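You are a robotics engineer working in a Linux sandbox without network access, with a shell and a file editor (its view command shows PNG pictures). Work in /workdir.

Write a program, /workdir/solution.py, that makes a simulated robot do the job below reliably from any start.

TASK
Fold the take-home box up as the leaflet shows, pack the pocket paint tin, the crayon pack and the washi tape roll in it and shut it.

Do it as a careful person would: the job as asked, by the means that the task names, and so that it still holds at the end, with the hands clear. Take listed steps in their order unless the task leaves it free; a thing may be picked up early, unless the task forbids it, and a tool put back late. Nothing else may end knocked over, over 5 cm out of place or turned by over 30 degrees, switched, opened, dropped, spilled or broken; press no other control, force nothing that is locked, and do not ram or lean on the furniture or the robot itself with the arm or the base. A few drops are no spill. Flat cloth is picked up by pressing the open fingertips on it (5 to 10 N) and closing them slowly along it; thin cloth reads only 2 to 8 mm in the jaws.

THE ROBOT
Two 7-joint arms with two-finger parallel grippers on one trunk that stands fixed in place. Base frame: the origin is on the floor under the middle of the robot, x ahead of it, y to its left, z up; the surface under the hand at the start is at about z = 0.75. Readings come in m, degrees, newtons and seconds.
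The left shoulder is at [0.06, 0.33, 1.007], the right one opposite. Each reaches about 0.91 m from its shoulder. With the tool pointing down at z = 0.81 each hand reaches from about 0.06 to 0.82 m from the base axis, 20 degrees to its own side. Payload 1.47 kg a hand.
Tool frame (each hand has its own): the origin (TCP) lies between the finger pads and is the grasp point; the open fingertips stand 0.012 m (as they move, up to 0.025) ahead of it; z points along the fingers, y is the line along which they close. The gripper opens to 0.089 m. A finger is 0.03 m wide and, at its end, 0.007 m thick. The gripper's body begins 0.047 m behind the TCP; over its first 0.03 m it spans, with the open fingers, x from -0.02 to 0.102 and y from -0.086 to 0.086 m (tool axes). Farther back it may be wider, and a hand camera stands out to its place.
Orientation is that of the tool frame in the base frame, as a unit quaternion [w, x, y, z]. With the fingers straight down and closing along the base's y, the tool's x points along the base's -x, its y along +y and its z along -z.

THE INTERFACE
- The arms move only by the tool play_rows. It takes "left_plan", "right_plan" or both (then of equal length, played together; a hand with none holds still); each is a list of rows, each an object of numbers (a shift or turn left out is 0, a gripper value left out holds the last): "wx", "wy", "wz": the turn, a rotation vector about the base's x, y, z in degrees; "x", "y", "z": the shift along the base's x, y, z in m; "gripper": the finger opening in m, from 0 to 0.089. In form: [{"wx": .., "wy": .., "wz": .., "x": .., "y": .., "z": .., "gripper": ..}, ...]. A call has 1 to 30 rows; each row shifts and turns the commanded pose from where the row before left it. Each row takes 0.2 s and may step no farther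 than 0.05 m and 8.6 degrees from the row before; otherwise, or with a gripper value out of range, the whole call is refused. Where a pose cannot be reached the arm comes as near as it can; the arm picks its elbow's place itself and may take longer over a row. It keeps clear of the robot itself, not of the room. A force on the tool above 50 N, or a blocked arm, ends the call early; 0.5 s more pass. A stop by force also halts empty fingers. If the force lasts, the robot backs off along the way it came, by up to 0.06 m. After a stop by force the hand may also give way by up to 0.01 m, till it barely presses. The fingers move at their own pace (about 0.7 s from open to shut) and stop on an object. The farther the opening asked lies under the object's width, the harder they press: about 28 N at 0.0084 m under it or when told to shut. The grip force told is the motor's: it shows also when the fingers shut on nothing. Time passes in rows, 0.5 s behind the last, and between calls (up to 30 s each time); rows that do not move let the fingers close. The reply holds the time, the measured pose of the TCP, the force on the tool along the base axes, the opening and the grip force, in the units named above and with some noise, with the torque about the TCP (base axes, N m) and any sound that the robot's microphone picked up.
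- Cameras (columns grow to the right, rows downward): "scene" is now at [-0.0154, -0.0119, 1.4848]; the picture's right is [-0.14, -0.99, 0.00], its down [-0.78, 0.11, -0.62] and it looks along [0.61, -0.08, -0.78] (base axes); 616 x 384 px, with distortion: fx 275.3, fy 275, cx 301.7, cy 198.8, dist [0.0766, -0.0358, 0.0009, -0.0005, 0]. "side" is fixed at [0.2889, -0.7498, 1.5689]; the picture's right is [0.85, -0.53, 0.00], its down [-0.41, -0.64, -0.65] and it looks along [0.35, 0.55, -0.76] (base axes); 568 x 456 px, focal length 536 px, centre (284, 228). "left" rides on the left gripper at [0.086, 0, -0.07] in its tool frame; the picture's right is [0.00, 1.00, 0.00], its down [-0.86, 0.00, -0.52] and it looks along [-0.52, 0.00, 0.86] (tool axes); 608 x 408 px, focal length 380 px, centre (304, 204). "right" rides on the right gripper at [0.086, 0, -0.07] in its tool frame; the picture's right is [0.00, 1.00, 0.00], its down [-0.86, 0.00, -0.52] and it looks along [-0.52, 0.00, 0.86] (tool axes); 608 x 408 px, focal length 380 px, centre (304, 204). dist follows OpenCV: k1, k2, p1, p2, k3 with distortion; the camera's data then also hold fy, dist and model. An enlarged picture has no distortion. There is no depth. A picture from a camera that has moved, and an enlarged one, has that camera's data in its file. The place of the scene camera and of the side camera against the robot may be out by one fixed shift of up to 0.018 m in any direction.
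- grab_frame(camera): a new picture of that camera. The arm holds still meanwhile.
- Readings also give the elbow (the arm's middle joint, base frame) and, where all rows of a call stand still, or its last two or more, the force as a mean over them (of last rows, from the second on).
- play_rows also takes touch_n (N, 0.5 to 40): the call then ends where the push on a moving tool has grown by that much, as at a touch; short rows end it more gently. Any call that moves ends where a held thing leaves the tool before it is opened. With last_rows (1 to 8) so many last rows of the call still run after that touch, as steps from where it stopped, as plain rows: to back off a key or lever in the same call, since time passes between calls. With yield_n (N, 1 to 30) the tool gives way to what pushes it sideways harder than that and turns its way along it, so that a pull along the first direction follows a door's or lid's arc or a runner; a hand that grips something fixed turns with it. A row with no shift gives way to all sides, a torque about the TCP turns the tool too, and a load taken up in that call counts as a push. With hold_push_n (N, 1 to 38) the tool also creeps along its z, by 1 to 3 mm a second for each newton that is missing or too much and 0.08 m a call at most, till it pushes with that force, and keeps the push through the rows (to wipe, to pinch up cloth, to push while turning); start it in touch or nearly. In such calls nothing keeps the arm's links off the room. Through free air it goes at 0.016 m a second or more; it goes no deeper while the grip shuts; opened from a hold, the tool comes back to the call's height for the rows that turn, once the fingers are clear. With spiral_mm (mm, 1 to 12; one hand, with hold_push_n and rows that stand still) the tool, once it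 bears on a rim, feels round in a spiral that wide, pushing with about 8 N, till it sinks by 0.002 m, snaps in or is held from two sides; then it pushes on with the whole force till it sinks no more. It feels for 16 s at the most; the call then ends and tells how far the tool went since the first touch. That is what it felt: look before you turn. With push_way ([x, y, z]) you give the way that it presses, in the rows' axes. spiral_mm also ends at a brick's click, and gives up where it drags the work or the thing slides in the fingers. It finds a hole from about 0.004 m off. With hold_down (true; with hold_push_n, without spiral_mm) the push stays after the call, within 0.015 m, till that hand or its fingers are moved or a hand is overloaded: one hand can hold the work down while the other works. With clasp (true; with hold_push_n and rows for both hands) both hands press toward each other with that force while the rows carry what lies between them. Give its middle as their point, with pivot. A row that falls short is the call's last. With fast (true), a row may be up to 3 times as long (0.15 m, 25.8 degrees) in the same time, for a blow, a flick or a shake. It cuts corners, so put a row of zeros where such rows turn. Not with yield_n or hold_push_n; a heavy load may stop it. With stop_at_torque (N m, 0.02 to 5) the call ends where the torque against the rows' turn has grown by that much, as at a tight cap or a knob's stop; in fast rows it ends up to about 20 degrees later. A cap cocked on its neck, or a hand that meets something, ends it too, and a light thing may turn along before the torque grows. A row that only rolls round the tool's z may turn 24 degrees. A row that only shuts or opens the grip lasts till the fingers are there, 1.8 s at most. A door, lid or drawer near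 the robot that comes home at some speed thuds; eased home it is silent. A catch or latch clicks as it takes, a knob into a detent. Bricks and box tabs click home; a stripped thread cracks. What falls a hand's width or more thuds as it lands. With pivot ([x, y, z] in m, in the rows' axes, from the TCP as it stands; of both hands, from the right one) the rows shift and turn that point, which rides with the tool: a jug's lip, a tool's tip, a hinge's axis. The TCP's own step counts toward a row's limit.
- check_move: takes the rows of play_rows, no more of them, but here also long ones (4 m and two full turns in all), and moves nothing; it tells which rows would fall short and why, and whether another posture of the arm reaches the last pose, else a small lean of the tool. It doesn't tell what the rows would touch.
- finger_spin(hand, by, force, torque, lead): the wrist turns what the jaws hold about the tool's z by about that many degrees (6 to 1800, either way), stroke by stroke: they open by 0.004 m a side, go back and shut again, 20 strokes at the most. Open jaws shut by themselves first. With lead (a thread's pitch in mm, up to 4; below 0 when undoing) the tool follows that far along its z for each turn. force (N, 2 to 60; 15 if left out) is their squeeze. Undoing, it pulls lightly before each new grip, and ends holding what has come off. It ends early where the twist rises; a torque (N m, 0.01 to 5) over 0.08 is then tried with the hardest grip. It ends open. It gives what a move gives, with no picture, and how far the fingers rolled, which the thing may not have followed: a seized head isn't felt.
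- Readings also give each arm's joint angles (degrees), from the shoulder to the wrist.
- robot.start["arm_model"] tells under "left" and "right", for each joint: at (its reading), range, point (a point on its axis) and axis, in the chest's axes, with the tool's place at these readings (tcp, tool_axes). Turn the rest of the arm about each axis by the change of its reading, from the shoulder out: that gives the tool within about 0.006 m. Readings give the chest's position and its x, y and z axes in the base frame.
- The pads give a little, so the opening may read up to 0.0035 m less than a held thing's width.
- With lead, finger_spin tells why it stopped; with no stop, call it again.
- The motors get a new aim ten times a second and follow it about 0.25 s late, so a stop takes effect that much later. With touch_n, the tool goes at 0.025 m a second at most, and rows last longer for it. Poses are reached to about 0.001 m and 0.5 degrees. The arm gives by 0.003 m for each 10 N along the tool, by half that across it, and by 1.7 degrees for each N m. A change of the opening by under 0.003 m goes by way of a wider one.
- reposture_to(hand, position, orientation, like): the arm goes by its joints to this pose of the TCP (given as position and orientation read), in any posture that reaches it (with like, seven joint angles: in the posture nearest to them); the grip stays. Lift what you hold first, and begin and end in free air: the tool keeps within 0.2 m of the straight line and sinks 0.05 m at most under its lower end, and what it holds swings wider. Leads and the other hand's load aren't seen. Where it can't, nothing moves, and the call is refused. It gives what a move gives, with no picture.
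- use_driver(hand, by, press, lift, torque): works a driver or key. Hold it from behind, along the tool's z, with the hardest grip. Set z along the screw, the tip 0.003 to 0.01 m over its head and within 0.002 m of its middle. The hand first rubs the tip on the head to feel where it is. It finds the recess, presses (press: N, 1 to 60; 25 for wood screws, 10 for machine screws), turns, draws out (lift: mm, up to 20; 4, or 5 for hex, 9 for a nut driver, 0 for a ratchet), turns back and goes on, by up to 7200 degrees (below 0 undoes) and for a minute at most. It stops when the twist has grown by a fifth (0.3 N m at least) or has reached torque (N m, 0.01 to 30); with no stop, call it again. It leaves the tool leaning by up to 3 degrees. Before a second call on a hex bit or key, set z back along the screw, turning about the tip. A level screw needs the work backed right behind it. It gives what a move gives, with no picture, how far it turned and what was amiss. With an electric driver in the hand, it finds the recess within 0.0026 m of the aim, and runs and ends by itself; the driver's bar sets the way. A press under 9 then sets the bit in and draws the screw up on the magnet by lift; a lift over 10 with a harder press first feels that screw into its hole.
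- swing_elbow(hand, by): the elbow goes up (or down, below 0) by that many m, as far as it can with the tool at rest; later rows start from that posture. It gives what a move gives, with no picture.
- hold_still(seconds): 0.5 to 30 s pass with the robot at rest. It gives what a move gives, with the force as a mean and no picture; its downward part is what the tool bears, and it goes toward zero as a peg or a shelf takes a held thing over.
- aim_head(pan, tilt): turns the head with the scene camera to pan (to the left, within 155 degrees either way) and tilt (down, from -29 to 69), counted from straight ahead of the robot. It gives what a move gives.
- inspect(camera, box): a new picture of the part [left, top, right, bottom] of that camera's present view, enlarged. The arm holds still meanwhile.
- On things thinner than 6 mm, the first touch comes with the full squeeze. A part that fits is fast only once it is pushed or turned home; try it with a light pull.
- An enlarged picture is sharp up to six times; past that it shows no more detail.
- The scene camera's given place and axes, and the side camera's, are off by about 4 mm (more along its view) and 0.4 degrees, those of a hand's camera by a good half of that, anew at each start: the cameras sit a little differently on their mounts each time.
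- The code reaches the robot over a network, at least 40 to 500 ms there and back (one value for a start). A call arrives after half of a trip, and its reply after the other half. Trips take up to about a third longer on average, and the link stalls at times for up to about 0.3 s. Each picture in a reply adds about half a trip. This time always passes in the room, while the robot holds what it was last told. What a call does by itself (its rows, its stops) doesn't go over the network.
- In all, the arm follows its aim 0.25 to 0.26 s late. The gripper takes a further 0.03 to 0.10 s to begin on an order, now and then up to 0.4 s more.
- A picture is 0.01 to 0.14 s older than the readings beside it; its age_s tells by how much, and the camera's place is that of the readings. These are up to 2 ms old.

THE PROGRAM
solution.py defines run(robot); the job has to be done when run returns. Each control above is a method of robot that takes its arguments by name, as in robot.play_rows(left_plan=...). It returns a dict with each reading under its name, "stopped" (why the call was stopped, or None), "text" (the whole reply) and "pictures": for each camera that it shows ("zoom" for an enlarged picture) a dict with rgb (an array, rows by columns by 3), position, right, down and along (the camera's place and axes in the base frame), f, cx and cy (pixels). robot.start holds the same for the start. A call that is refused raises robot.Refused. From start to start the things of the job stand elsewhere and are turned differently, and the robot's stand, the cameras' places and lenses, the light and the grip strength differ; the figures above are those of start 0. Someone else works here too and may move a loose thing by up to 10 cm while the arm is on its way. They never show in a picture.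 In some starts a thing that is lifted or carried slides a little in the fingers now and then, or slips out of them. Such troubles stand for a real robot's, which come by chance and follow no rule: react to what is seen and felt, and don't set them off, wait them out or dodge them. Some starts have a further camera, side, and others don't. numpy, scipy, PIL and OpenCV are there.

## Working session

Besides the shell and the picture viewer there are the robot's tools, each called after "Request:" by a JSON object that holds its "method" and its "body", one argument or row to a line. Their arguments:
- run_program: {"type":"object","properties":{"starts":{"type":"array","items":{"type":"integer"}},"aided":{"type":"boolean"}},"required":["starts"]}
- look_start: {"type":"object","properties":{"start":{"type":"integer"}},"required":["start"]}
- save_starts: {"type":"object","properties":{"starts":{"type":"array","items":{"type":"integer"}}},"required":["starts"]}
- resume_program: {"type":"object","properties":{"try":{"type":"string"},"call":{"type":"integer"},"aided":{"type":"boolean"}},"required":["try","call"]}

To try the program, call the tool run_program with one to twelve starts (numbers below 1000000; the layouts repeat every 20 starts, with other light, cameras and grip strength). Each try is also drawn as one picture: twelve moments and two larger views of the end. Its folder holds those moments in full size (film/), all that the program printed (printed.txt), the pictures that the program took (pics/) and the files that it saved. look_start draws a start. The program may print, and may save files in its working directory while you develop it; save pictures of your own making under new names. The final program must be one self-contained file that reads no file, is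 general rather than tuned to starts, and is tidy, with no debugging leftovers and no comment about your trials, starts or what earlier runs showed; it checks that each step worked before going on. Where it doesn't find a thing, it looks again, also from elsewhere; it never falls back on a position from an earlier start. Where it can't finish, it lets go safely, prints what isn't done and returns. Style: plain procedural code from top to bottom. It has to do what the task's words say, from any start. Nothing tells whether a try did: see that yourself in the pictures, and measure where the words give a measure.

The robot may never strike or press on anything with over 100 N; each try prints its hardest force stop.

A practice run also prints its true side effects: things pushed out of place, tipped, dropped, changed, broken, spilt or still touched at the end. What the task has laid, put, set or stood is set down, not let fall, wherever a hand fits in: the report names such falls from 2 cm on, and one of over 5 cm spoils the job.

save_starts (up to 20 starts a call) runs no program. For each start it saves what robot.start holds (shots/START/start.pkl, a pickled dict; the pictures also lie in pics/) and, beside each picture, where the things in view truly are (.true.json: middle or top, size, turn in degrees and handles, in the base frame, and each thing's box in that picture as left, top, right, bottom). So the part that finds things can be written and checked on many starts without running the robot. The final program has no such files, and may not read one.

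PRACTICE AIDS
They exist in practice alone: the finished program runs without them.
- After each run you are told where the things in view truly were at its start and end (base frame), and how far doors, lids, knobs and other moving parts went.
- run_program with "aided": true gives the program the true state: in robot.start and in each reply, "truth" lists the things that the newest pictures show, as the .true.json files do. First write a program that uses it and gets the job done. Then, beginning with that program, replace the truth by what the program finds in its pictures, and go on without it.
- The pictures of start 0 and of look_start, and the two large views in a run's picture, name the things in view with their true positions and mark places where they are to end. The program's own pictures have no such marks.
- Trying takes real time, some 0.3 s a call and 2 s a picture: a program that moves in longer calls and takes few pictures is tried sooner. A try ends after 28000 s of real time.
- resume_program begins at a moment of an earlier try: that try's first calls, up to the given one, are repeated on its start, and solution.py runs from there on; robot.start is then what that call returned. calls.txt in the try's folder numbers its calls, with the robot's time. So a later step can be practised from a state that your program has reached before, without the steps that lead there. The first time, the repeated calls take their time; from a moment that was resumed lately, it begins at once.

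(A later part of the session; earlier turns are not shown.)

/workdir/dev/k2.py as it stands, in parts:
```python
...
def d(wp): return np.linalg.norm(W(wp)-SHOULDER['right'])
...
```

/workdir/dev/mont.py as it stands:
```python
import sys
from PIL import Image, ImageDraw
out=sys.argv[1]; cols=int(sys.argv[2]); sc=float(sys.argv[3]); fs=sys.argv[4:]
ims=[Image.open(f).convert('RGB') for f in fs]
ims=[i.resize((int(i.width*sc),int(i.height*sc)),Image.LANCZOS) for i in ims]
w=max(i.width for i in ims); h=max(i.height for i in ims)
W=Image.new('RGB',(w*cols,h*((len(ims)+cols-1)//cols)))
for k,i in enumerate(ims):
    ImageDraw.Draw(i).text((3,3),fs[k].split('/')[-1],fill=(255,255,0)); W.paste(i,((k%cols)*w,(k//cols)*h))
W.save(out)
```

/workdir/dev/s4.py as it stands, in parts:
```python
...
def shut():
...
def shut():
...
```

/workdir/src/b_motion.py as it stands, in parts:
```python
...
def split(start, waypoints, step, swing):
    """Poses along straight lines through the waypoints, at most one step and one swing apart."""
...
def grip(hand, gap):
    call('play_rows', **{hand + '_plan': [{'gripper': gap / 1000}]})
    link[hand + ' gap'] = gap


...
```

View /tmp/end106.png

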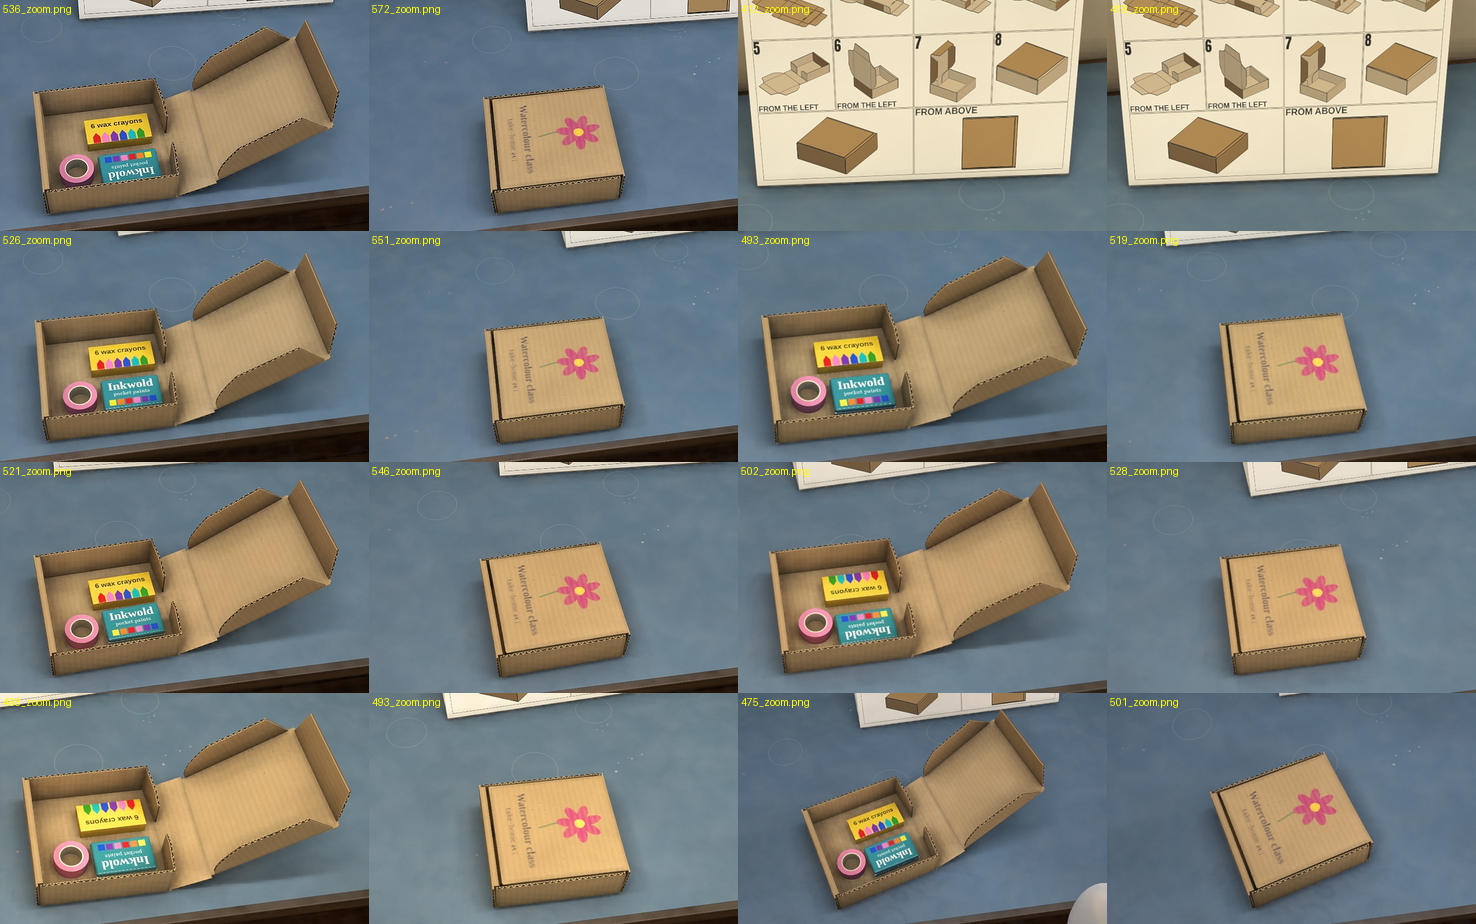

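```bash
cd /workdir; ls runs/107_start621 runs/106_start627; cat runs/107_start621/trace.txt | cut -c1-220 | head -60
```

```text
runs/106_start627:
calls.txt
film
film.png
pics
printed.txt
solution.py

runs/107_start621:
calls.txt
film
film.png
look0326.pkl
look0339.pkl
look0352.pkl
look0359.pkl
look0361.pkl
look0363.pkl
look0365.pkl
look0367.pkl
look0369.pkl
look0371.pkl
look0373.pkl
looks.txt
pics
printed.txt
solution.py
state10_325.pkl
stops.txt
trace.txt
327 t565 fold_wing.approach:257 R[  97.  -217.2   95.5] F[-0.  0. -0.] g70.5/0 L[  2.3 -21.1   5.2] F[-0. -1. 29.] g63.2/12 A=90 B=94 C=85 sF=90 sN=90 efF=90 efN=90 ebF=84 ebN=87 bk=26
328 t566 _run_code.fold_wing:1254 R[  96.9 -217.8   94.8] F[-0. -0.  1.] g4.6/1 L[  2.4 -21.1   5.2] F[ 1. -1. 29.] g63.2/12
329 t567 fold_wing.grip:204 R[  97.  -217.7   94.9] F[-1.  0. -0.] g4.6/2 L[  2.4 -21.1   5.2] F[ 0. -1. 28.] g63.2/13
330 t574 _run_code.fold_wing:1256 R[  68.1 -173.5  138.1] F[ 3. -1.  0.] g4.6/17 L[  2.9 -22.1   4. ] F[ 3. -4. 28.] g63.2/12 ebF=86 bk=38 lid=21 wF=114
331 t575 _run_code.fold_wing:1256 R[  62.9 -176.5  137.1] F[ 4. -2.  3.] g6.2/18 L[  3.  -22.5   3.6] F[ 3. -4. 29.] g63.2/12 wF=128
332 t579 _run_code.fold_wing:1258 R[  84.3 -206.2  112.4] F[ 1. -3.  2.] g2.8/16 L[ -1.2 -17.  -19.1] F[ 3. -1. 12.] g66.4/6 idle left [-88. -46. 132. 107.  74.  43.  88.]->[-90. -48. 133. 107.  76.  44.  88.] bk=31 lid=
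333 t580 _run_code.fold_wing:1259 R[  84.  -205.4  112.3] F[-0. -0. -0.] g29.7/0 L[ -1.2 -17.  -19.2] F[ 2. -0. 11.] g66.4/5 ebF=84 bk=25 wF=65
334 t581 _run_code.fold_wing:1260 R[ 102.2 -212.5  184.9] F[0. 1. 0.] g29.7/0 L[ -1.4 -17.  -19.4] F[ 3. -1. 10.] g66.4/6
335 t582 rise.settle:215 R[ 102.2 -212.5  185.3] F[ 0.  0. -1.] g29.7/0 L[ -1.4 -17.  -19.4] F[ 3. -2. 11.] g66.4/6
336 t584 fold_wing.stow:238 R[ -94.2 -371.1  265.6] F[-1. -1. -0.] g29.7/0 L[ -1.5 -17.1 -20. ] F[ 2. -1.  9.] g66.9/6
337 t586 stow.grip:204 R[ -94.3 -371.1  266. ] F[-0.  0. -0.] g0.1/19 L[ -1.6 -17.1 -20. ] F[ 1. -0. 10.] g66.9/5
338 t587 fold_wing.stow:244 R[ -94.1 -373.3  265. ] F[ 0. -1. -0.] g0.1/20 L[ -1.6 -17.1 -20. ] F[ 2. -1. 10.] g66.9/5
340 t590 fold_wing.approach:257 R[ 120.4 -222.5  153.4] F[ 0. -0. -0.] g37.9/0 L[  0.7 -18.7 -20.2] F[ 2.  1. 10.] g67.3/5
341 t592 _run_code.fold_wing:1267 R[  96.2 -221.2   84.4] F[ 0.  0. -1.] g37.9/0 L[  0.2 -18.7 -20.5] F[ 2. -1.  9.] g67.3/5 wF=67
342 t594 _run_code.fold_wing:1268 R[  96.3 -178.1  128.7] F[ 1. -0. -0.] g37.9/0 L[ -0.2 -18.8 -20.7] F[ 1. -1.  8.] g67.6/4 ebF=86 bk=41 lid=16 wF=70
343 t598 _run_code.fold_wing:1269 R[  55.5 -171.2  130.1] F[ 2.  0. -0.] g36.5/2 L[ -2.8 -20.  -21.7] F[-3. -2. 10.] g68.1/4 lid=18 wF=121
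344 t599 _run_code.fold_wing:1270 R[  55.1 -180.4  123. ] F[ 1. -2.  1.] g14.7/7 L[ -2.7 -19.9 -21.9] F[-2. -0.  9.] g68.1/4 bk=42 wF=150
345 t600 fold_wing.grip:204 R[  55.2 -180.1  123.1] F[ 1. -3.  1.] g14.7/7 L[ -2.7 -19.9 -21.9] F[-2. -2.  9.] g68.1/4
346 t601 _run_code.fold_wing:1272 R[  54.1 -158.7  141.1] F[-1. -0.  0.] g70.7/0 L[ -2.7 -19.7 -22. ] F[-2. -2.  9.] g68.4/4 wF=80
347 t604 _run_code.fold_wing:1273 R[ 106.5 -276.4  175.4] F[-0.  0. -1.] g70.0/0 L[ -2.4 -19.5 -21.9] F[-2. -1.  9.] g68.4/4 ebF=84 bk=25
348 t605 rise.settle:215 R[ 106.6 -276.3  175.5] F[-0.  0. -0.] g70.0/0 L[ -2.3 -19.5 -21.9] F[-2. -1.  8.] g68.4/4
349 t608 fold_wing.stow:238 R[ -92.9 -374.5  271.2] F[-1.  0.  0.] g70.0/0 L[ -2.4 -19.3 -21.6] F[-2. -1.  9.] g68.4/4
350 t609 stow.grip:204 R[ -93.1 -374.   264.3] F[-0.  1. -0.] g0.0/18 L[ -2.3 -19.3 -21.6] F[-2. -1.  9.] g68.4/4
351 t610 fold_wing.stow:244 R[ -94.9 -373.6  265.7] F[-0. -0. -0.] g0.0/18 L[ -2.3 -19.3 -21.6] F[-2. -0.  8.] g68.4/4
353 t611 let_go.grip:204 L[  5.3 -13.3 -18.4] F[-0. -2.  6.] g86.1/0
354 t613 stow.rise:223 L[  4.6 -11.8 115.5] F[ 0. -0. -1.] g86.1/0
355 t614 rise.settle:215 L[  4.8 -12.1 115.4] F[ 0. -0. -0.] g86.1/0
356 t619 let_go.stow:238 L[-147.4  549.   280.1] F[ 0. -0. -1.] g88.6/0heard: thud B=85 C=94 wN=89
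357 t620 stow.grip:204 L[-147.4  549.   268.1] F[-0. -0. -1.] g0.2/19
358 t621 let_go.stow:244 L[-145.9  547.5  265.9] F[-0. -0.  1.] g0.2/19
```

```bash
cd /workdir; cat src/e_items.py; grep -n "limit" runs/106_start627/calls.txt | head; head -60 runs/106_start627/calls.txt | cut -c1-200
```

```text
# ---------------------------------------------------------------- handling the items

class HemmedIn(RuntimeError):
    pass


def distance_from_others(name, places):
    return distance_from(cells([item_outline(other, place) for other, place in places.items() if other != name]))


def room_around(name, places):
    """For each cell, the room that the other items and the box leave. At a wall's height the fingers are thicker."""
    walls = cells([panel for panel in corners(model) if panel[:, 2].max() > TABLE + 12])
    return np.minimum(distance_from_others(name, places), distance_from(walls) - 9)


def choose_grasp(name, places):
    """The left hand's (yaw, lean, roll) and opening for an item; the opening is None if the fingers have no room."""
    (length, width, _, _), place, room = ITEMS[name], places[name], room_around(name, places)
    body = np.array([(x, y, -85) for x in (-20, 40, 102) for y in (-80, 0, 80)])
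    choices = []
    for yaw in 30 + (place[2] + np.arange(0, 360, 180 if length > width else 15) - 30) % 360:
        free = {gap: at_cells(room, placed([(x, s * (gap / 2 + y)) for x in (-15, 0, 15) for y in (0, 8) for s in SIDE],
                                           [(*place[:2], yaw)])).min() for gap in (width + 24, width + 12)}
        gap = width + (24 if free[width + 24] > 4 else 12)
        for lean in (0, 10, -10, 20, -20, 30):
            for roll in (0, 10, -10, 18, -18):
                rotation = rz(yaw) @ ry(lean) @ rx(roll) @ DOWN
                wrist = [*place[:2], TABLE + 60] - 271 * rotation[:, 2]
                leaflet = at_cells(link['clearance'], body @ rotation.T + [*place[:2], 0])
                cost = (abs(lean) + 3 * abs(roll) + abs(yaw - 140) / 30 + 10 * max(0, 8 - free[gap]) - gap
                        + 5 * max(0, np.linalg.norm(wrist - SHOULDER['left']) - 680)
                        + np.maximum(15 - leaflet, 0).sum() + 1000 * (yaw > 290))
                choices.append((cost, (yaw, lean, roll), gap if free[gap] > 2 else None))
    return min(choices, key=lambda choice: choice[0])[1:]


def over(point, height, yaw, lean, roll, gap):
    """The waypoint that has the left fingertips at the right level for an item whose underside is at this height."""
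    rotation = rz(yaw) @ ry(lean) @ rx(roll) @ DOWN
    level = TABLE + height + 5 + 13 * abs(sin(lean)) + gap / 2 * abs(sin(roll))
    return np.array([*point[:2], level]) - rotation[:, 2] * finger_length(gap), rotation, gap


def hover(point, height, yaw, lean, roll, gap):
    """Bring the left hand over a point, turning it the way round that keeps the wrist in its range."""
    position, rotation = aim['left']
    mean_yaw = (yaw + np.degrees(np.arctan2(rotation[1, 0], rotation[0, 0])) + 180) / 2
    goal = over(point, height, yaw, lean, roll, gap)
    move('left', [((position + goal[0]) / 2, over(point, height, mean_yaw, lean, roll, gap)[1], gap), goal], step=45)


def draw_clear(name, places, grasp):
    """Press the fingertips on an item that is hemmed in, and draw it toward the open."""
    room = np.minimum.reduce([room_around(name, places), link['clearance'], distance_from(1 - link['table'])])
    area = GRID[cells([item_outline(name, places[name])]) > 0]
    shifts = [length * np.array([cos(angle), sin(angle), 0]) for angle in range(0, 360, 15) for length in (6, 16, 28)]
    shift = max(shifts, key=lambda shift: np.log(at_cells(room, area + shift[:2]) + 10).sum())
    hover(places[name], 100, *grasp, 24)
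    move('left', [over(places[name], 45, *grasp, 24)], step=30)
    if move('left', [over(places[name], 6, *grasp, 24)], step=3, touch_n=3):
        move('left', [shifted('left', shift)], step=3, hold_push_n=4, push_way=[0, 0, -1])
        places[name] = places[name] + shift
    rise('left', 100)


def release(gap):
    """Open the left hand just so far, and draw it straight back and up."""
    grip('left', gap)
    move('left', [shifted('left', -aim['left'][1][:, 2] * 25)], step=25)
    rise('left', 115)


def pick(name, places):
    """Find the item again from just above it and take it. Tells the hand's yaw, lean and roll."""
    for _ in range(5):
        expected = places[name]
        hover(expected, 100, *choose_grasp(name, places)[0], 80)
        settle('left')
        seen = find_items(photo('left'))
        places.update(seen if name in seen else locate_items())
        if np.linalg.norm(places[name][:2] - expected[:2]) < 15:
            grasp, gap = choose_grasp(name, places)
            if gap:
                break
            draw_clear(name, places, grasp)
    else:
        raise HemmedIn(f'the fingers cannot get at the {name}')
    place, width = places[name], ITEMS[name][1]
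    floor = 3 if np.abs(to_box([*place[:2], TABLE])).max() < 80 else 0
    hover(place, 100, *grasp, gap)
    move('left', [over(place, 60, *grasp, gap)], step=30)
    if move('left', [over(place, floor, *grasp, gap)], step=5, touch_n=5):
        release(gap)
        raise RuntimeError(f'the fingers met something over the {name}')
    grip('left', width - 10)
    if not width - 6 < opening('left') < width + 4:
        release(gap)
        raise RuntimeError(f'the {name} is not in the fingers')
    return grasp


def transfer(name, places, goal, floor):
    """Carry an item to a goal (x, y, yaw) on the table (floor 0) or in the box (floor 3), and see it lie there."""
    yaw, lean, roll = pick(name, places)
    end_yaw = goal[2] + 180 * (goal[2] + 90 < yaw and goal[2] < 102) if floor else yaw
    width, place, top = ITEMS[name][1], places[name], 67 if floor else 32

    def carried(point, height, at_yaw, at_roll=0):
        return (*over(point, height, at_yaw, lean, at_roll, width)[:2], None)

    way = goal[:2] - place[:2]
    rim = goal[:2] - way * min(1, 200 / max(np.linalg.norm(way), 1))
    path = [carried(place, 32, yaw, roll), carried(rim, top, yaw),
            carried((rim + goal[:2]) / 2, top, (yaw + end_yaw) / 2), carried(goal, top, end_yaw)]
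    try:
        move('left', path, step=20)
        if opening('left') > width - 6:
            move('left', [carried(goal, floor - 7, end_yaw)], step=4, touch_n=3)
        if opening('left') <= width - 6:
            raise RuntimeError(f'the {name} slipped out')
        if aim['left'][0][2] > carried(goal, floor + 9, end_yaw)[0][2]:
            move('left', path[::-1], step=20)
            raise RuntimeError(f'something lies where the {name} is to go')
    except RuntimeError:
        if opening('left') > width - 6:
            move('left', [shifted('left', [0, 0, -2 - tips_now('left')[2]])], step=4, touch_n=3)
        raise
    finally:
        release(width + 7)
    move('left', [over(goal, 110, end_yaw, lean, 0, 80)])
    settle('left')
    seen = find_items(photo('left'))
    places.update(seen if name in seen else locate_items())
    if np.linalg.norm(places[name][:2] - goal[:2]) > (12 if floor else 20):
        raise RuntimeError(f'the {name} is not where it was to go')


def spot_in_box(name, places):
    """The pose in the box that is nearest to the item's own spot and leaves room for it and the fingers."""
    length, width, _, spot = ITEMS[name]
    spots = [spot] + [(x, y) for x in range(-32, 33, 4) for y in range(length // 2 - 72, 66 - length // 2, 4)]
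    poses = np.array([(*from_box((*point, 0))[:2], model['yaw'] + 90) for point in spots])
    needed = [(x * length / 4, y * (width / 4 + 4)) for x in range(-2, 3) for y in range(-2, 3)]
    crowding = np.maximum(3 - at_cells(distance_from_others(name, places), placed(needed, poses)), 0).sum(1)
    return poses[np.argmin(20 * crowding + np.linalg.norm(np.array(spots) - spot, axis=1))]


def lies_inside(name, places):
    """Whether an item lies in the box, clear of where the wings and the flap will go."""
    return (np.abs(to_box(item_outline(name, places[name]))[:, :2] + [0, 8]) < (73, 79)).all()


def pack():
    """Set the three items down side by side in the box."""
    slide_box()
    places = locate_items()
    for name in ITEMS:
        if name not in link['packed'] or not lies_inside(name, places):
            with suppress(HemmedIn):
                transfer(name, places, spot_in_box(name, places), 3)
            stow('left')
            look()
            if not lies_inside(name, places):
                raise RuntimeError(f'the {name} does not lie in the box')
            link['packed'].add(name)


1 1.1 s play_rows
2 6.1 s play_rows
3 7.7 s play_rows
4 8.9 s reposture_to
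5 10.1 s play_rows
6 15.5 s play_rows
7 17.1 s play_rows
8 18.4 s reposture_to
9 19.7 s aim_head
10 19.9 s grab_frame
11 23.7 s play_rows
12 24.9 s play_rows
13 25.1 s grab_frame
14 28.6 s play_rows
15 29.8 s play_rows
16 30.0 s grab_frame
17 33.4 s play_rows
18 34.6 s play_rows
19 34.9 s grab_frame
20 36.3 s play_rows
21 41.3 s play_rows
22 42.9 s play_rows
23 44.5 s reposture_to
24 44.8 s inspect
25 45.8 s grab_frame
26 46.3 s inspect
27 46.9 s inspect
28 47.5 s grab_frame
29 51.4 s play_rows
30 53.4 s play_rows
31 53.7 s grab_frame
32 55.2 s play_rows
33 56.4 s play_rows
34 59.8 s play_rows
35 61.1 s play_rows
36 63.4 s play_rows
37 66.3 s play_rows
38 67.5 s play_rows
39 68.8 s play_rows
40 70.0 s play_rows
41 71.4 s play_rows
42 72.6 s play_rows
43 73.8 s play_rows
44 75.0 s play_rows
45 77.5 s play_rows
46 79.1 s play_rows
47 80.2 s reposture_to
48 80.4 s inspect
49 81.0 s inspect
50 81.7 s grab_frame
51 82.2 s inspect
52 86.6 s play_rows
53 88.0 s play_rows
54 89.8 s play_rows
55 91.6 s play_rows
56 93.4 s play_rows
57 95.2 s play_rows
58 95.5 s inspect
59 100.2 s play_rows
60 101.6 s play_rows
```

```bash
cd /workdir; ls runs/107_start621/pics | head -40; ls runs/107_start621/film; cat runs/107_start621/looks.txt | cut -c1-250 | head; cat src/f_fold.py
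```

```text
370_zoom.json
370_zoom.png
371_scene.json
371_scene.png
372_zoom.json
372_zoom.png
385_zoom.json
385_zoom.png
399_zoom.json
399_zoom.png
406_zoom.json
406_zoom.png
408_scene.json
408_scene.png
409_zoom.json
409_zoom.png
410_scene.json
410_scene.png
411_zoom.json
411_zoom.png
412_scene.json
412_scene.png
413_zoom.json
413_zoom.png
414_scene.json
414_scene.png
415_zoom.json
415_zoom.png
416_scene.json
416_scene.png
417_zoom.json
417_zoom.png
418_scene.json
418_scene.png
419_zoom.json
419_zoom.png
420_scene.json
420_scene.png
421_zoom.json
421_zoom.png
00_0s.png
01_39s.png
02_75s.png
03_108s.png
04_161s.png
05_233s.png
06_325s.png
07_452s.png
08_621s.png
09_624s.png
10_627s.png
11_628s.png
#10 fold the far wing @325 t=560
  L326 (430,-129,-1.0) e(-0.7,2.5,-0.2) A=90/90 B=90/94 C=90/85 sF=91/90 sN=88/90 efF=90/90 efN=90/90 ebF=85/84 ebN=89/87 bk=27/26 lid=12/14 wN=88
  L339 (428,-127,-0.4) e(-1.0,2.4,-0.2) lid=7/10 wF=68
  L352 (421,-130,-5.7) e(-1.5,2.3,-0.1) lid=11 wF=82
  L362 (834,-102,-35.9) e(702.3,-66.2,8.9) B=90/85 C=90/94 ebN=87/86 wF=95 wN=87/89
  L366 (847,-84,-41.2) e(703.4,21.0,3.6) sN=91/89 bk=25/26 wF=50
  L370 (845,-84,-38.2) e(702.2,-16.2,6.6) wF=59
  L374 (846,-85,-38.2) e(703.2,-15.9,6.5) wF=50
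# ---------------------------------------------------------------- folding the tray

def edge_pose(yaw, way, crease, out, height):
    """Shut fingers, narrow side first, whose leading edge is this far out from a crease and this high."""
    way, upright = np.array([*way, 0.0]), rz(yaw) @ DOWN
    rotation = turn(np.cross(way, [0, 0, 1]), 2) @ upright
    return tips(np.array([*crease, height]) + way * out, rotation, 0, -15 * np.sign(upright[:, 0] @ way))


def prise(hand, yaw, way, crease, length, push, angles, curl=0.0):
    """Push hard on a flat panel's edge, from just outside it, and carry it up by friction.

    The edge follows its arc through the angles; a strip of several panels curls by some mm per degree."""
    outward, up = np.array([*way, 0]), np.array([0, 0, 1])

    def load(angle):
        bend = 200 / length * min(1, angle / 14)
        return outward * (push * cos(angle) + bend * sin(angle)) + up * (push * sin(angle) - bend * cos(angle))

    move(hand, [edge_pose(yaw, way, crease, length + 9, 6)])
    give = compliance(hand)
    # Where the push bends the arm downward, the fingertips would jam on the table, so they come in just over it.
    height = np.clip(0.5 - 8 * (give @ outward)[2], -1, 0.8)
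    move(hand, [edge_pose(yaw, way, crease, length + out, height) for out in (7, -4)], step=4)
    for _ in range(5):
        miss = load(0) + 3 * up - force(hand)
        if abs(miss @ outward) < 1.5 and abs(miss[2]) < 2:
            break
        move(hand, [shifted(hand, rz(model['yaw']) @ np.clip(-give @ miss, -4, 4))], step=2)
    if force(hand) @ outward < push / 2:
        raise RuntimeError('the edge was not felt')
    shifts = [(length - curl * angle) * (outward * cos(angle) + up * sin(angle)) - length * outward
              - give @ (load(angle) - load(0) - 3 * up * min(1, angle / 10)) for angle in angles]
    move(hand, [shifted(hand, rz(model['yaw']) @ shift) for shift in shifts], step=10)


def fold_side(number):
    """Fold a side up: prise it off the table, get a finger behind it and press it far over onto the base."""
    s = link['sides'][number]
    name = f'{SIDE[s]} side'

    def edge(x, height, y=-40):
        return edge_pose(180, (s, 0), (0, y), x, height)

    ears = [f'{SIDE[s]} {end} ear' for end in END.values()]
    link['shapes'] = [{name: angle, **dict.fromkeys(ears, np.clip(1.8 * (66 - angle), -45, 0))}
                      for angle in range(0, 96, 5)]
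    hold('left', 50, rx(-25) @ rz(180) @ DOWN, 28, (-s * 7, 0))
    if model[name] < 9:
        approach('right', [edge(146, 90, 35)])
        prise('right', 180, (s, 0), (s * 81.4, 35), 53.4, 15, range(3, 46, 3))
        move('right', [edge(147, 30, 35)], step=15)
        stow('right')
        look([{name: angle} for angle in range(0, 51, 4)])
        if model[name] < 9:
            raise RuntimeError(f'the {name} did not come up')
    brace('left', 18)
    approach('right', [edge(146, 90)])
    move('right', [edge(143, 25), edge(143, 3)], step=25)
    move('right', [edge(x, z) for x, z in ((129, 3), (124, 10), (119, 18), (110, 27), (97, 34), (81, 38), (52, 40))],
         step=7)
    # From here on the ears bear on the flat walls and lift the base, so the holding hand needs time to give way.
    move('right', [edge(36, 38), edge(18, 21)], step=1.8)
    for _ in range(3):
        if tips_now('right')[2] > 26 and force('right')[2] < 32:
            depth = min(1.5 * (tips_now('right')[2] - 24.5), 6)
            move('right', [shifted('right', rz(model['yaw']) @ [-s * depth / 2, 0, -depth])], step=3)
    move('right', [edge(24, 45), edge(60, 58), edge(100, 70), edge(110, 110)], step=15)
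    stow('right')
    look(link['shapes'])
    if model[name] < 74:
        raise RuntimeError(f'the {name} does not stand')


def slide_box():
    """Look at the box with both hands clear. If it lies off the work pose, take a standing side and slide it there."""
    stow_both()
    look()
    standing = [s for s in SIDE if model[f'{SIDE[s]} side'] > 74]
    if not standing or lid_slope() > 60 or (np.abs(link['work'] - box_pose()) < (8, 8, 2.5)).all():
        return
    s = min(standing, key=lambda s: abs(np.linalg.norm((from_box((s * 85, -30, 0)) - SHOULDER['right'])[:2]) - 380))
    rotation = rz(-90) @ DOWN
    approach('right', [tips((s * 85, -30, 100), rotation, 34), tips((s * 85, -30, 26), rotation, 34)])
    move('right', [tips((s * 83, -30, 26), rotation)])
    grip('right', 0)
    if opening('right') < 1.5:
        raise RuntimeError(f'the {SIDE[s]} side is not in the fingers')
    track = []
    for state in np.linspace(box_pose(), link['work'], 8)[1:]:
        model.update(zip(('x', 'y', 'yaw'), state))
        track.append(tips((s * 81.4, -30, 26), rotation))
    move('right', track, step=12, swing=4)
    grip('right', 30)
    stow('right')
    look()
    if (np.abs(link['work'] - box_pose()) > (15, 20, 5)).any():
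        raise RuntimeError('the box did not come along')


def fold_ear(hand, s, e, squeeze):
    """Sweep an ear into the box with one finger and pinch it toward its side to set the crease."""
    name, rotation = f'{SIDE[s]} {END[e]} ear', rz(90 * e) @ DOWN

    def finger(x, y, gap, z=22):
        return tips((s * (x + gap / 2), e * y, z), rotation, gap)

    link['shapes'] = [{name: angle} for angle in range(-40, 116, 5)]
    move(hand, [finger(80, 150, 10, 110), finger(140, 105, 10, 110), finger(140, 105, 10)])
    # The finger closes in on the crease as it goes: sliding outward would tip the side in and wedge the ear's foot.
    move(hand, [finger(112, 135, 10), finger(96, 152, 10), finger(70, 142, 20), finger(54, 122, 35), finger(51, 98, 50),
                finger(52, 85, 50)], step=10)
    move(hand, [finger(83 - squeeze - slack / 2, 53 + slack, squeeze + slack) for slack in (20, 16, 12, 8, 4, 0, 0)],
         step=5)
    move(hand, [finger(14, 53, 82)], step=8)
    move(hand, [finger(14, 53, 82, 110), tips((0, e * 190, 130), rotation, 50)])
    look(link['shapes'])
    if model[name] < 65:
        raise RuntimeError(f'the {name} did not stay in')


def fold_ears(e):
    """Fold in the two ears at one end. The back ears must rest square, or they would jam the back wall."""
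    hand, holder = ('right', 'left') if e < 0 else ('left', 'right')
    stow(hand)
    hold(holder, 50 if e < 0 else -40, rx(25 * e) @ rz(180) @ DOWN, 14)
    approach(hand, [tips((0, e * 190, 130), rz(90 * e) @ DOWN, 50)])
    for s in SIDE:
        if model[f'{SIDE[s]} {END[e]} ear'] < 65:
            fold_ear(hand, s, e, 17 if e < 0 else 24)
    stow(hand)


def front_pose(y, z, lean, gap=0.0):
    """The left hand leaning over the front, with the inner face of its leading fingertip at (y, z)."""
    return tips((0, y + gap / 2 * cos(lean), z - gap / 2 * sin(lean)), rx(-lean) @ rz(180) @ DOWN, gap)


def front_arc(angle, lean, radius, gap=0.0):
    return front_pose(86.6 + radius * cos(angle), 1.5 + radius * sin(angle), lean, gap)


def front_span(y, z, outer_y, outer_z):
    """Open fingers, one at (y, z) over the inner wall and the other on the front wall's outside."""
    return front_pose(y, z, np.degrees(np.arctan2(z - outer_z, outer_y - y)), np.hypot(z - outer_z, outer_y - y))


def front_shape(front, top, inner):
    return {'front wall': front, 'wall top': top, 'inner wall': inner}


def front_bend():
    return model['wall top'] + model['inner wall']


def bend_front():
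    """Crease the flat front at the wall's top while its foot is still stiff, and then at its foot."""
    def edge(y, height):
        return edge_pose(90, (0, 1), (0, 0), y, height)

    approach('left', [edge(208, 90)])
    if front_bend() < 52:
        if model['front wall'] + front_bend() < 12:
            # The first time, the edge only comes clear of the table; the second time, the finger gets well behind it.
            for curl in (0.2, 0.3):
                prise('left', 90, (0, 1), (0, 86.6), 111.4, 12, range(2, 37, 2), curl)
                move('left', [edge(207, 45)], step=15)
        move('left', [edge(207, 25), edge(207, 3)], step=25)
        move('left', [edge(193, 3), edge(191, 13), edge(187, 23), edge(181, 31), edge(173, 37), edge(162, 41)], step=4)
        move('left', [edge(144, 42), edge(126, 39), edge(114, 32)], step=5)
        move('left', [edge(129, 42), edge(155, 42), edge(185, 42)], step=12)
        look([front_shape(a, b, b / 12) for a in range(0, 31, 6) for b in range(0, 80, 8)])
        if front_bend() < 52:
            raise RuntimeError('the top of the front wall is not creased')
    if model['front wall'] < 28:
        move('left', [edge(185, 30), edge(175, 6)])
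        prise('left', 90, (0, 1), (0, 86.6), 55, 13, range(3, 40, 3))
        move('left', [edge(115, 31), edge(98, 36)], step=7)
        move('left', [edge(125, 36), edge(160, 45)], step=12)
        look([front_shape(a, b, 5) for a in range(8, 56, 6) for b in range(46, 80, 8)])
        if model['front wall'] < 28:
            raise RuntimeError('the front wall did not come up')
    move('left', [edge(175, 70)])


def roll_front():
    """Stand the front wall up with one finger and roll the inner wall down over the ears with the other."""
    move('left', [front_pose(170, 75, 50, 46), front_pose(140, 66, 50, 46)], step=20)
    move('left', [front_arc(65, 50, 73, 46), front_arc(82, 52, 76, 46), front_span(72, 78, 100, 40)], step=8)
    for y, z, outer_z in ((48, 79, 40), (45, 66, 36), (44.5, 54, 32), (46, 44, 28), (49, 35, 24), (54, 27, 21),
                          (54, 21, 18)):
        move('left', [front_span(y, z, 88.5, outer_z)], step=3)
    if tips_now('left')[2] > 30:
        raise RuntimeError('the inner wall does not go down')
    move('left', [front_span(53, 12, 88, 12), front_span(53, 6, 88, 6)], step=3)


def squeeze_front():
    """Pinch the inner wall against the ears. Its tabs scrape hard over the base, so the arm helps a weak grip."""
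    for gap in (28, 20, 12, 4):
        move('left', [front_pose(88 - gap, 6, 0, gap)], step=3)
    for y in (90, 96, 102):
        if opening('left') > 12:
            move('left', [front_pose(y, 7, 0)], step=2)
    move('left', [front_pose(83, 6, 0)], step=3)
    if not 7 < opening('left') < 12:
        raise RuntimeError('the inner wall does not lie against the ears')
    move('left', [front_pose(72, 6, 0, 22)], step=5)
    move('left', [front_pose(72, 80, 0, 22)])


def fold_front():
    """Raise the front wall, roll the inner wall over the ears and press until its tabs click into the base."""
    locked = {**front_shape(90, 90, 90), **{f'{SIDE[s]} {part}': 90 for s in SIDE for part in ('side', 'front ear')}}
    link['shapes'] = [locked, *(front_shape(0, b, 0) for b in (0, 10, 20, 30)),
                      *(front_shape(a, b, c) for a in (15, 25, 45) for b in (35, 50) for c in (5, 25, 45, 60))]
    stow('left')
    hold('right', -40, rx(25) @ rz(180) @ DOWN, 24, (0, -3))
    if model['front wall'] < 80:
        bend_front()
        roll_front()
    else:
        approach('left', [front_pose(53, 110, 0, 48), front_pose(53, 6, 0, 48)])
    squeeze_front()
    move('left', [front_pose(82, 80, 0), front_pose(82, 64, 0)])
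    move('left', [front_pose(82, 50, 0)], touch_n=4)
    for newtons in (22, 30):
        press('left', newtons)
    height = tips_now('left')[2]
    stow('left')
    look(link['shapes'])
    if model['front wall'] < 84 or height > 56.8:
        raise RuntimeError('the tabs are not in their slots')
```

```bash
cd /workdir; python dev/mont.py /tmp/m621.png 2 1.0 runs/107_start621/pics/372_zoom.png runs/107_start621/pics/385_zoom.png runs/107_start621/pics/399_zoom.png runs/107_start621/film/08_621s.png
```

```text
(no output)
```

View /tmp/m621.png

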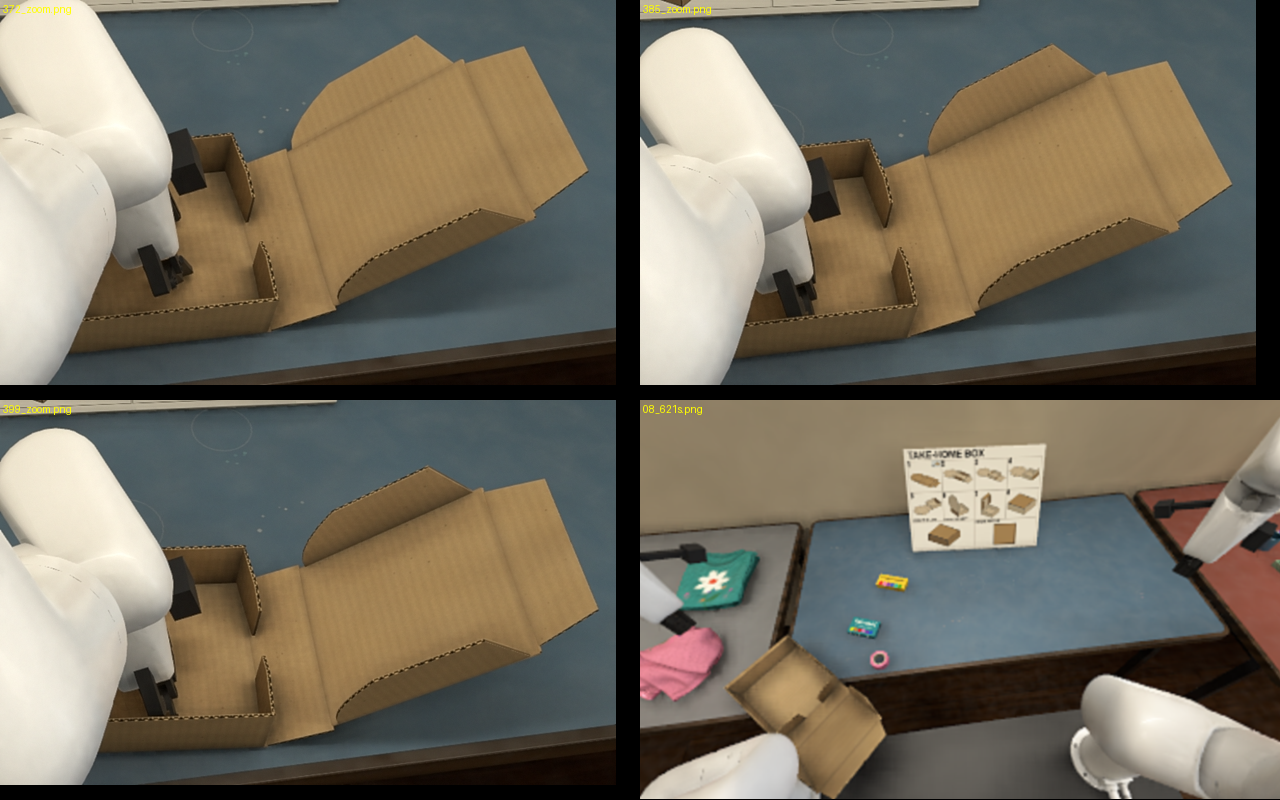

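```bash
cd /workdir; python - <<'EOF'
import glob,re,numpy as np
for f in sorted(glob.glob('runs/*/trace.txt'), key=lambda f:int(f.split('/')[1].split('_')[0])):
    n=int(f.split('/')[1].split('_')[0])
    if n<85: continue
    zs=[];gs=[];Fs=[];shut=[];gf=[]
    for l in open(f):
        m=re.search(r'L\[\s*([-\d.]+)\s+([-\d.]+)\s+([-\d.]+)\s*\] F\[\s*([-\d.]+)\s+([-\d.]+)\s+([-\d.]+)\s*\] g([\d.]+)/(\d+)',l)
        if m and ('wing' in l or 'flap' in l or 'raise_back' in l) and 55<float(m[7])<72 and float(m[6])>18:
            zs.append(float(m[3]));gs.append(float(m[7]));Fs.append(float(m[6]));gf.append(int(m[8]))
        m=re.search(r'stow.grip.*?g0\.\d/(\d+)',l)
        if m: shut.append(int(m[1]))
    if zs: print(f.split('/')[1], 'z first %.1f last %.1f min %.1f'%(zs[0],zs[-1],min(zs)), 'gap %.1f..%.1f'%(min(gs),max(gs)),'F %.0f..%.0f'%(min(Fs),max(Fs)),'gf',min(gf),max(gf),'shut',np.median(shut) if shut else None)
EOF
```

```text
093_start307 z first 7.5 last 7.1 min 7.1 gap 60.5..61.4 F 28..32 gf 9 12 shut 22.0
093_start312 z first 7.5 last 6.9 min 6.9 gap 61.1..62.2 F 28..32 gf 9 12 shut 23.0
093_start318 z first 7.3 last 6.8 min 6.7 gap 60.8..62.2 F 28..31 gf 9 12 shut 22.0
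097_start405 z first 7.7 last 6.8 min 6.6 gap 60.5..61.4 F 28..33 gf 10 11 shut 22.0
097_start410 z first 7.3 last 6.2 min 6.1 gap 60.5..62.1 F 24..31 gf 9 12 shut 22.0
097_start406 z first 7.2 last 6.9 min 6.9 gap 60.0..61.6 F 28..32 gf 10 12 shut 18.0
097_start415 z first 7.3 last 6.6 min 6.6 gap 61.2..62.0 F 28..31 gf 8 12 shut 22.0
097_start401 z first 7.3 last 6.5 min 6.5 gap 61.4..62.4 F 28..32 gf 9 12 shut 23.0
097_start413 z first 7.3 last 6.7 min 6.5 gap 62.3..63.4 F 28..31 gf 10 12 shut 18.0
097_start412 z first 7.3 last 5.6 min 5.6 gap 62.9..64.8 F 28..32 gf 10 13 shut 19.0
097_start400 z first 7.7 last 7.1 min 7.1 gap 60.3..61.3 F 28..32 gf 10 12 shut 22.0
097_start409 z first 7.5 last 6.5 min 6.5 gap 60.4..61.4 F 28..32 gf 10 11 shut 18.0
097_start418 z first 7.5 last 6.8 min 6.8 gap 61.9..63.2 F 28..31 gf 10 12 shut 16.0
102_start506 z first 7.3 last 7.4 min 7.3 gap 61.5..62.2 F 29..31 gf 10 12 shut 23.0
103_start506 z first 7.5 last 7.1 min 6.9 gap 61.7..62.1 F 28..32 gf 10 12 shut 21.5
104_start538 z first 7.1 last 6.7 min 6.6 gap 62.0..64.5 F 28..32 gf 9 13 shut 17.0
104_start526 z first 7.4 last 7.1 min 6.9 gap 60.6..62.0 F 28..32 gf 10 12 shut 19.0
104_start506 z first 7.1 last 6.9 min 6.8 gap 61.5..63.0 F 28..32 gf 9 12 shut 22.0
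107_start621 z first 5.2 last 3.6 min 3.6 gap 63.2..63.2 F 28..29 gf 12 13 shut 19.0
```

```bash
cd /workdir; cat dev/build.py; cat dev/*.py | grep -n "trace" | head; ls dev
```

```text
import sys,glob,base64,pickle,numpy as np
# usage: build.py final | dev [first=..] [last=..] [retries=..] [from=TRY]
src=''.join(open(f).read() for f in sorted(glob.glob('src/*.py')))
if sys.argv[1]=='dev':
    o=dict(a.split('=') for a in sys.argv[2:]); opt={k:int(v) for k,v in o.items() if k in('first','last','retries','patch','v')}
    if 'from' in o:
        sts=[]
        for tr in o['from'].split(','):
            fs=glob.glob(f"runs/{tr}/**/state{opt['first']}_*.pkl",recursive=True); fs.sort(key=lambda f:int(f[:-4].split('_')[-1])); f=fs[int(o.get('k',0))]
            st=pickle.load(open(f,'rb')); print('resume',tr,'call',st['n'])
            if 't' not in st:
                import re; st['t']=float(re.search(r'@%d t=(\d+)'%st['n'],open(f'runs/{tr}/printed.txt').read()).group(1))
            if 'gains' not in st['link']:
                G={}; exec(open('dev/off.py').read(),G); G['setgains'](f'runs/{tr}'); st['link']['gains']=G['link']['gains']
            if 'clearance' in st['link']: st['link']['clearance']=np.minimum(st['link']['clearance'],250).astype(np.uint8)
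            st['arm']=pickle.load(open('shots/%d/start.pkl'%(int(tr.split('start')[1])%20),'rb'))['arm_model']; sts.append(st)
        opt['state']=base64.b64encode(__import__('zlib').compress(pickle.dumps(sts))).decode()
    src+=open('dev/harness.py').read()+f'OPT={opt!r}\n'
    if 'extra' in o: src+=open(o['extra']).read()
open('solution.py','w').write(src); compile(src,'s','exec')
4556:import pickle,base64,traceback
4581:        fr=[f for f in traceback.extract_stack()[:-1] if f.name not in('f','run','<module>','call','move')][-2:]
4585:            DEV.setdefault('tr',open('trace.txt','w')) if 'tr' not in DEV else 0
build.py
c2.py
c3.py
c4.py
c5.py
col.py
e1.py
e2.py
e3.py
e4.py
e5.py
e6.py
e7.py
e8.py
e9.py
ed.py
final_v1.py
final_v2.py
final_v3.py
fitc.py
harness.py
ik.py
k1.py
k2.py
k3.py
k4.py
lib0.py
lib1.py
mkstate.py
mont.py
o1.py
o10.py
o11.py
o2.py
o3.py
o4.py
o5.py
o6.py
o7.py
o8.py
o9.py
off.py
rect.py
rl.py
s1.py
s2.py
s3.py
s4.py
s5.py
s6.py
s7.py
src_bak1
src_bak2
sum
t.py
top.py
tr
ts
x1.py
x2.py
x3.py
```

```bash
cd /workdir; cat src/d_survey.py; python dev/build.py dev first=0 last=2 v=1 retries=2
```

```text
# ---------------------------------------------------------------- finding things and making room

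def find_blank():
    """Find the flat blank, and learn the cameras' mounting errors from views of it all round."""
    stow_both()
    for pan, tilt in ((-8, 55), (-25, 50), (10, 50)):
        call('aim_head', pan=pan, tilt=tilt)
        link['scene'] = photo('scene')
        link['table'] = find_table(link['scene'])
        search_box(link['scene'], range(-60, 61, 3))
        if fit_model([link['scene']], {'x': 30, 'y': 30, 'yaw': 5}, (4, 4, 3)) > 100:
            break
    else:
        raise RuntimeError('the blank was not found')
    shots = []
    for yaw in (-90, -180, -270):
        rotation = rz(yaw - model['yaw']) @ DOWN
        move('right', [tips(rotation[:, 0] * (30 if yaw == -180 else 80) + [0, 0, 240], rotation, 89)], step=45)
        settle('right')
        shots.append(photo('right'))
    stow('right')
    scene = close_up(np.vstack(corners(model)))
    fit_model(shots, {'x': 30, 'y': 30, 'yaw': 2}, (50, 30, 16, 10))
    fit_model([scene], {('scene', i): 15 for i in range(3)}, (30, 16, 8))
    spreads = {'x': 10, 'y': 10, 'yaw': 1}
    spreads.update({('right', i): 2.0 if i < 3 else 0.25 for i in range(6)})
    spreads.update({('scene', i): 15.0 if i < 3 else 0.4 for i in range(6)})
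    if fit_model([scene, *shots], spreads, (10, 6, 4, 3)) < 300:
        raise RuntimeError('the cameras do not agree on the blank')
    link['scene'] = photo('scene')
    link['table'] = find_table(link['scene'])


def locate_items():
    """Look for the items: from the head, beside the box and then all over the table, and then from the left hand."""
    x, y, places = model['x'], model['y'], {}
    stow_both()
    for middle, half in (((x, y + 270), 200), ((x, y), 150), ((x + 150, y + 330), 130), ((x - 60, y + 330), 130),
                         ((x + 150, y + 150), 130), ((x, y + 500), 200), ((x, y - 300), 250)):
        if len(places) < len(ITEMS):
            view = [(middle[0] + dx, middle[1] + dy, TABLE) for dx in (-half, half) for dy in (-half, half)]
            places = {**find_items(close_up(view)), **places}
    for spot in ((x, y), (400, 200), (550, 200)):
        if len(places) < len(ITEMS):
            approach('left', [(np.array([*spot, TABLE + 250]), rz(90) @ DOWN, 89)])
            settle('left')
            places.update(find_items(photo('left')))
            stow('left')
    if len(places) < len(ITEMS):
        raise RuntimeError('no ' + ' and no '.join(name for name in ITEMS if name not in places) + ' is to be seen')
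    return places


def item_radius(name):
    length, width = ITEMS[name][:2]
    return np.hypot(length, width) / 2 if length > width else length / 2


def placed(points, poses):
    """Points in box coordinates as they would lie in the base frame for each pose (x, y, yaw) of the box."""
    points, poses = np.array(points, float), np.array(poses, float)[:, None]
    c, s = cos(poses[..., 2]), sin(poses[..., 2])
    return np.stack([poses[..., 0] + c * points[:, 0] - s * points[:, 1],
                     poses[..., 1] + s * points[:, 0] + c * points[:, 1]], -1)


def obstacle_distance(places):
    """For each cell, how far it is from anything on the table that is neither the box nor an item."""
    shot = photo('scene')
    known = shadow(shot, corners(model) + [item_outline(name, place, height)
                                           for name, place in places.items() for height in (0, 19)])
    other = (from_above(shot, shot['kind']) > -0.5) & (link['table'] > 0) & (distance_from(known) > 9)
    return distance_from(cv2.morphologyEx(other.astype(np.uint8), cv2.MORPH_OPEN, np.ones((7, 7))))


def choose_work_pose(clearance, places):
    """The pose of the box that both arms reach best, on the table, clear of the leaflet and near where it lies."""
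    poses = np.array([(x, y, yaw) for x in range(340, 621, 10) for y in range(-200, 101, 10)
                      for yaw in range(-10, 17, 2)] + [box_pose()], float)
    cost = (np.linalg.norm(poses[:, :2] - box_pose()[:2], axis=1) / 40) ** 2 + (poses[:, 2] / 5) ** 2
    wrists = {'right': [(160, 35), (140, -110), (-145, -105), (0, -580), (-188, -365), (150, -490)],
              'left': [(140, 110), (0, 225), (0, 53), (32, -27)]}
    for hand, points in wrists.items():
        reach = np.linalg.norm(placed(points, poses) - SHOULDER[hand][:2], axis=-1)
        cost += ((np.maximum(reach - 630, 0) / 5) ** 2 + (np.maximum(245 - reach, 0) / 4) ** 2).sum(1)
    far_edge = [(185, y) for y in range(-120, 121, 30)] + [(110, -200), (110, -290), (0, 235), (0, -400)]
    cost += (np.maximum(25 - at_cells(clearance, placed(far_edge, poses)).min(1), 0) / 2) ** 2
    inside = distance_from(1 - link['table']) - distance_from(link['table'])
    support = at_cells(inside, placed(PANELS['base'][3] + [(0, 200), (0, -330)], poses))
    cost += (np.maximum(35 - support.min(1), 0) / 1.5) ** 2
    for name, place in places.items():
        offset = place[:2] - poses[:, :2]
        across = offset[:, 0] * cos(poses[:, 2]) + offset[:, 1] * sin(poses[:, 2])
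        along = offset[:, 1] * cos(poses[:, 2]) - offset[:, 0] * sin(poses[:, 2])
        cost += 10 * ((along < 260 + item_radius(name)) & (np.abs(across) < 160 + item_radius(name)))
    return poses[np.argmin(cost)]


def make_room():
    """Choose where to fold the box, and move the items that lie in the way there or too far out."""
    places = locate_items()
    look()
    clearance = link['clearance'] = obstacle_distance(places)
    link['work'] = choose_work_pose(clearance, places)
    cramped = np.linalg.norm((from_box((-147, -40, 0)) - SHOULDER['right'])[:2]) < 255
    link['sides'] = (1, -1) if cramped else (-1, 1)
    track = np.linspace(box_pose(), link['work'], 30)
    blank = both_halves([(138, -350), (138, 148), (85, 205)])
    room = both_halves([(150, -440), (160, 160), (95, 225), (45, 260)])
    from_work = distance_from(cells([*placed(blank, track), *placed(room, track[-1:])]))
    reach = np.linalg.norm(GRID - SHOULDER['left'][:2], axis=-1)
    inside = distance_from(1 - link['table'])
    for name in sorted(ITEMS, key=lambda name: -at_cells(from_work, places[name][None])[0]):
        if (from_work[cells([item_outline(name, places[name])]) > 0].min() > 3
                and at_cells(reach.astype(np.float32), places[name][None])[0] < 690):
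            continue
        radius = item_radius(name)
        slack = np.minimum.reduce([from_work - radius, inside - radius, clearance - radius - 50, 660 - reach,
                                   reach - 250, *(np.linalg.norm(GRID - place[:2], axis=-1) - radius - 15
                                                  - item_radius(other) for other, place in places.items()
                                                  if other != name)])
        score = np.minimum(slack, 12) - np.linalg.norm(GRID - places[name][:2], axis=-1) / 100
        if slack.max() < -15:
            raise RuntimeError(f'there is no room to put the {name} aside')
        spot = GRID[np.unravel_index(np.argmax(score), score.shape)]
        transfer(name, places, spot, 0)
    stow('left')
```

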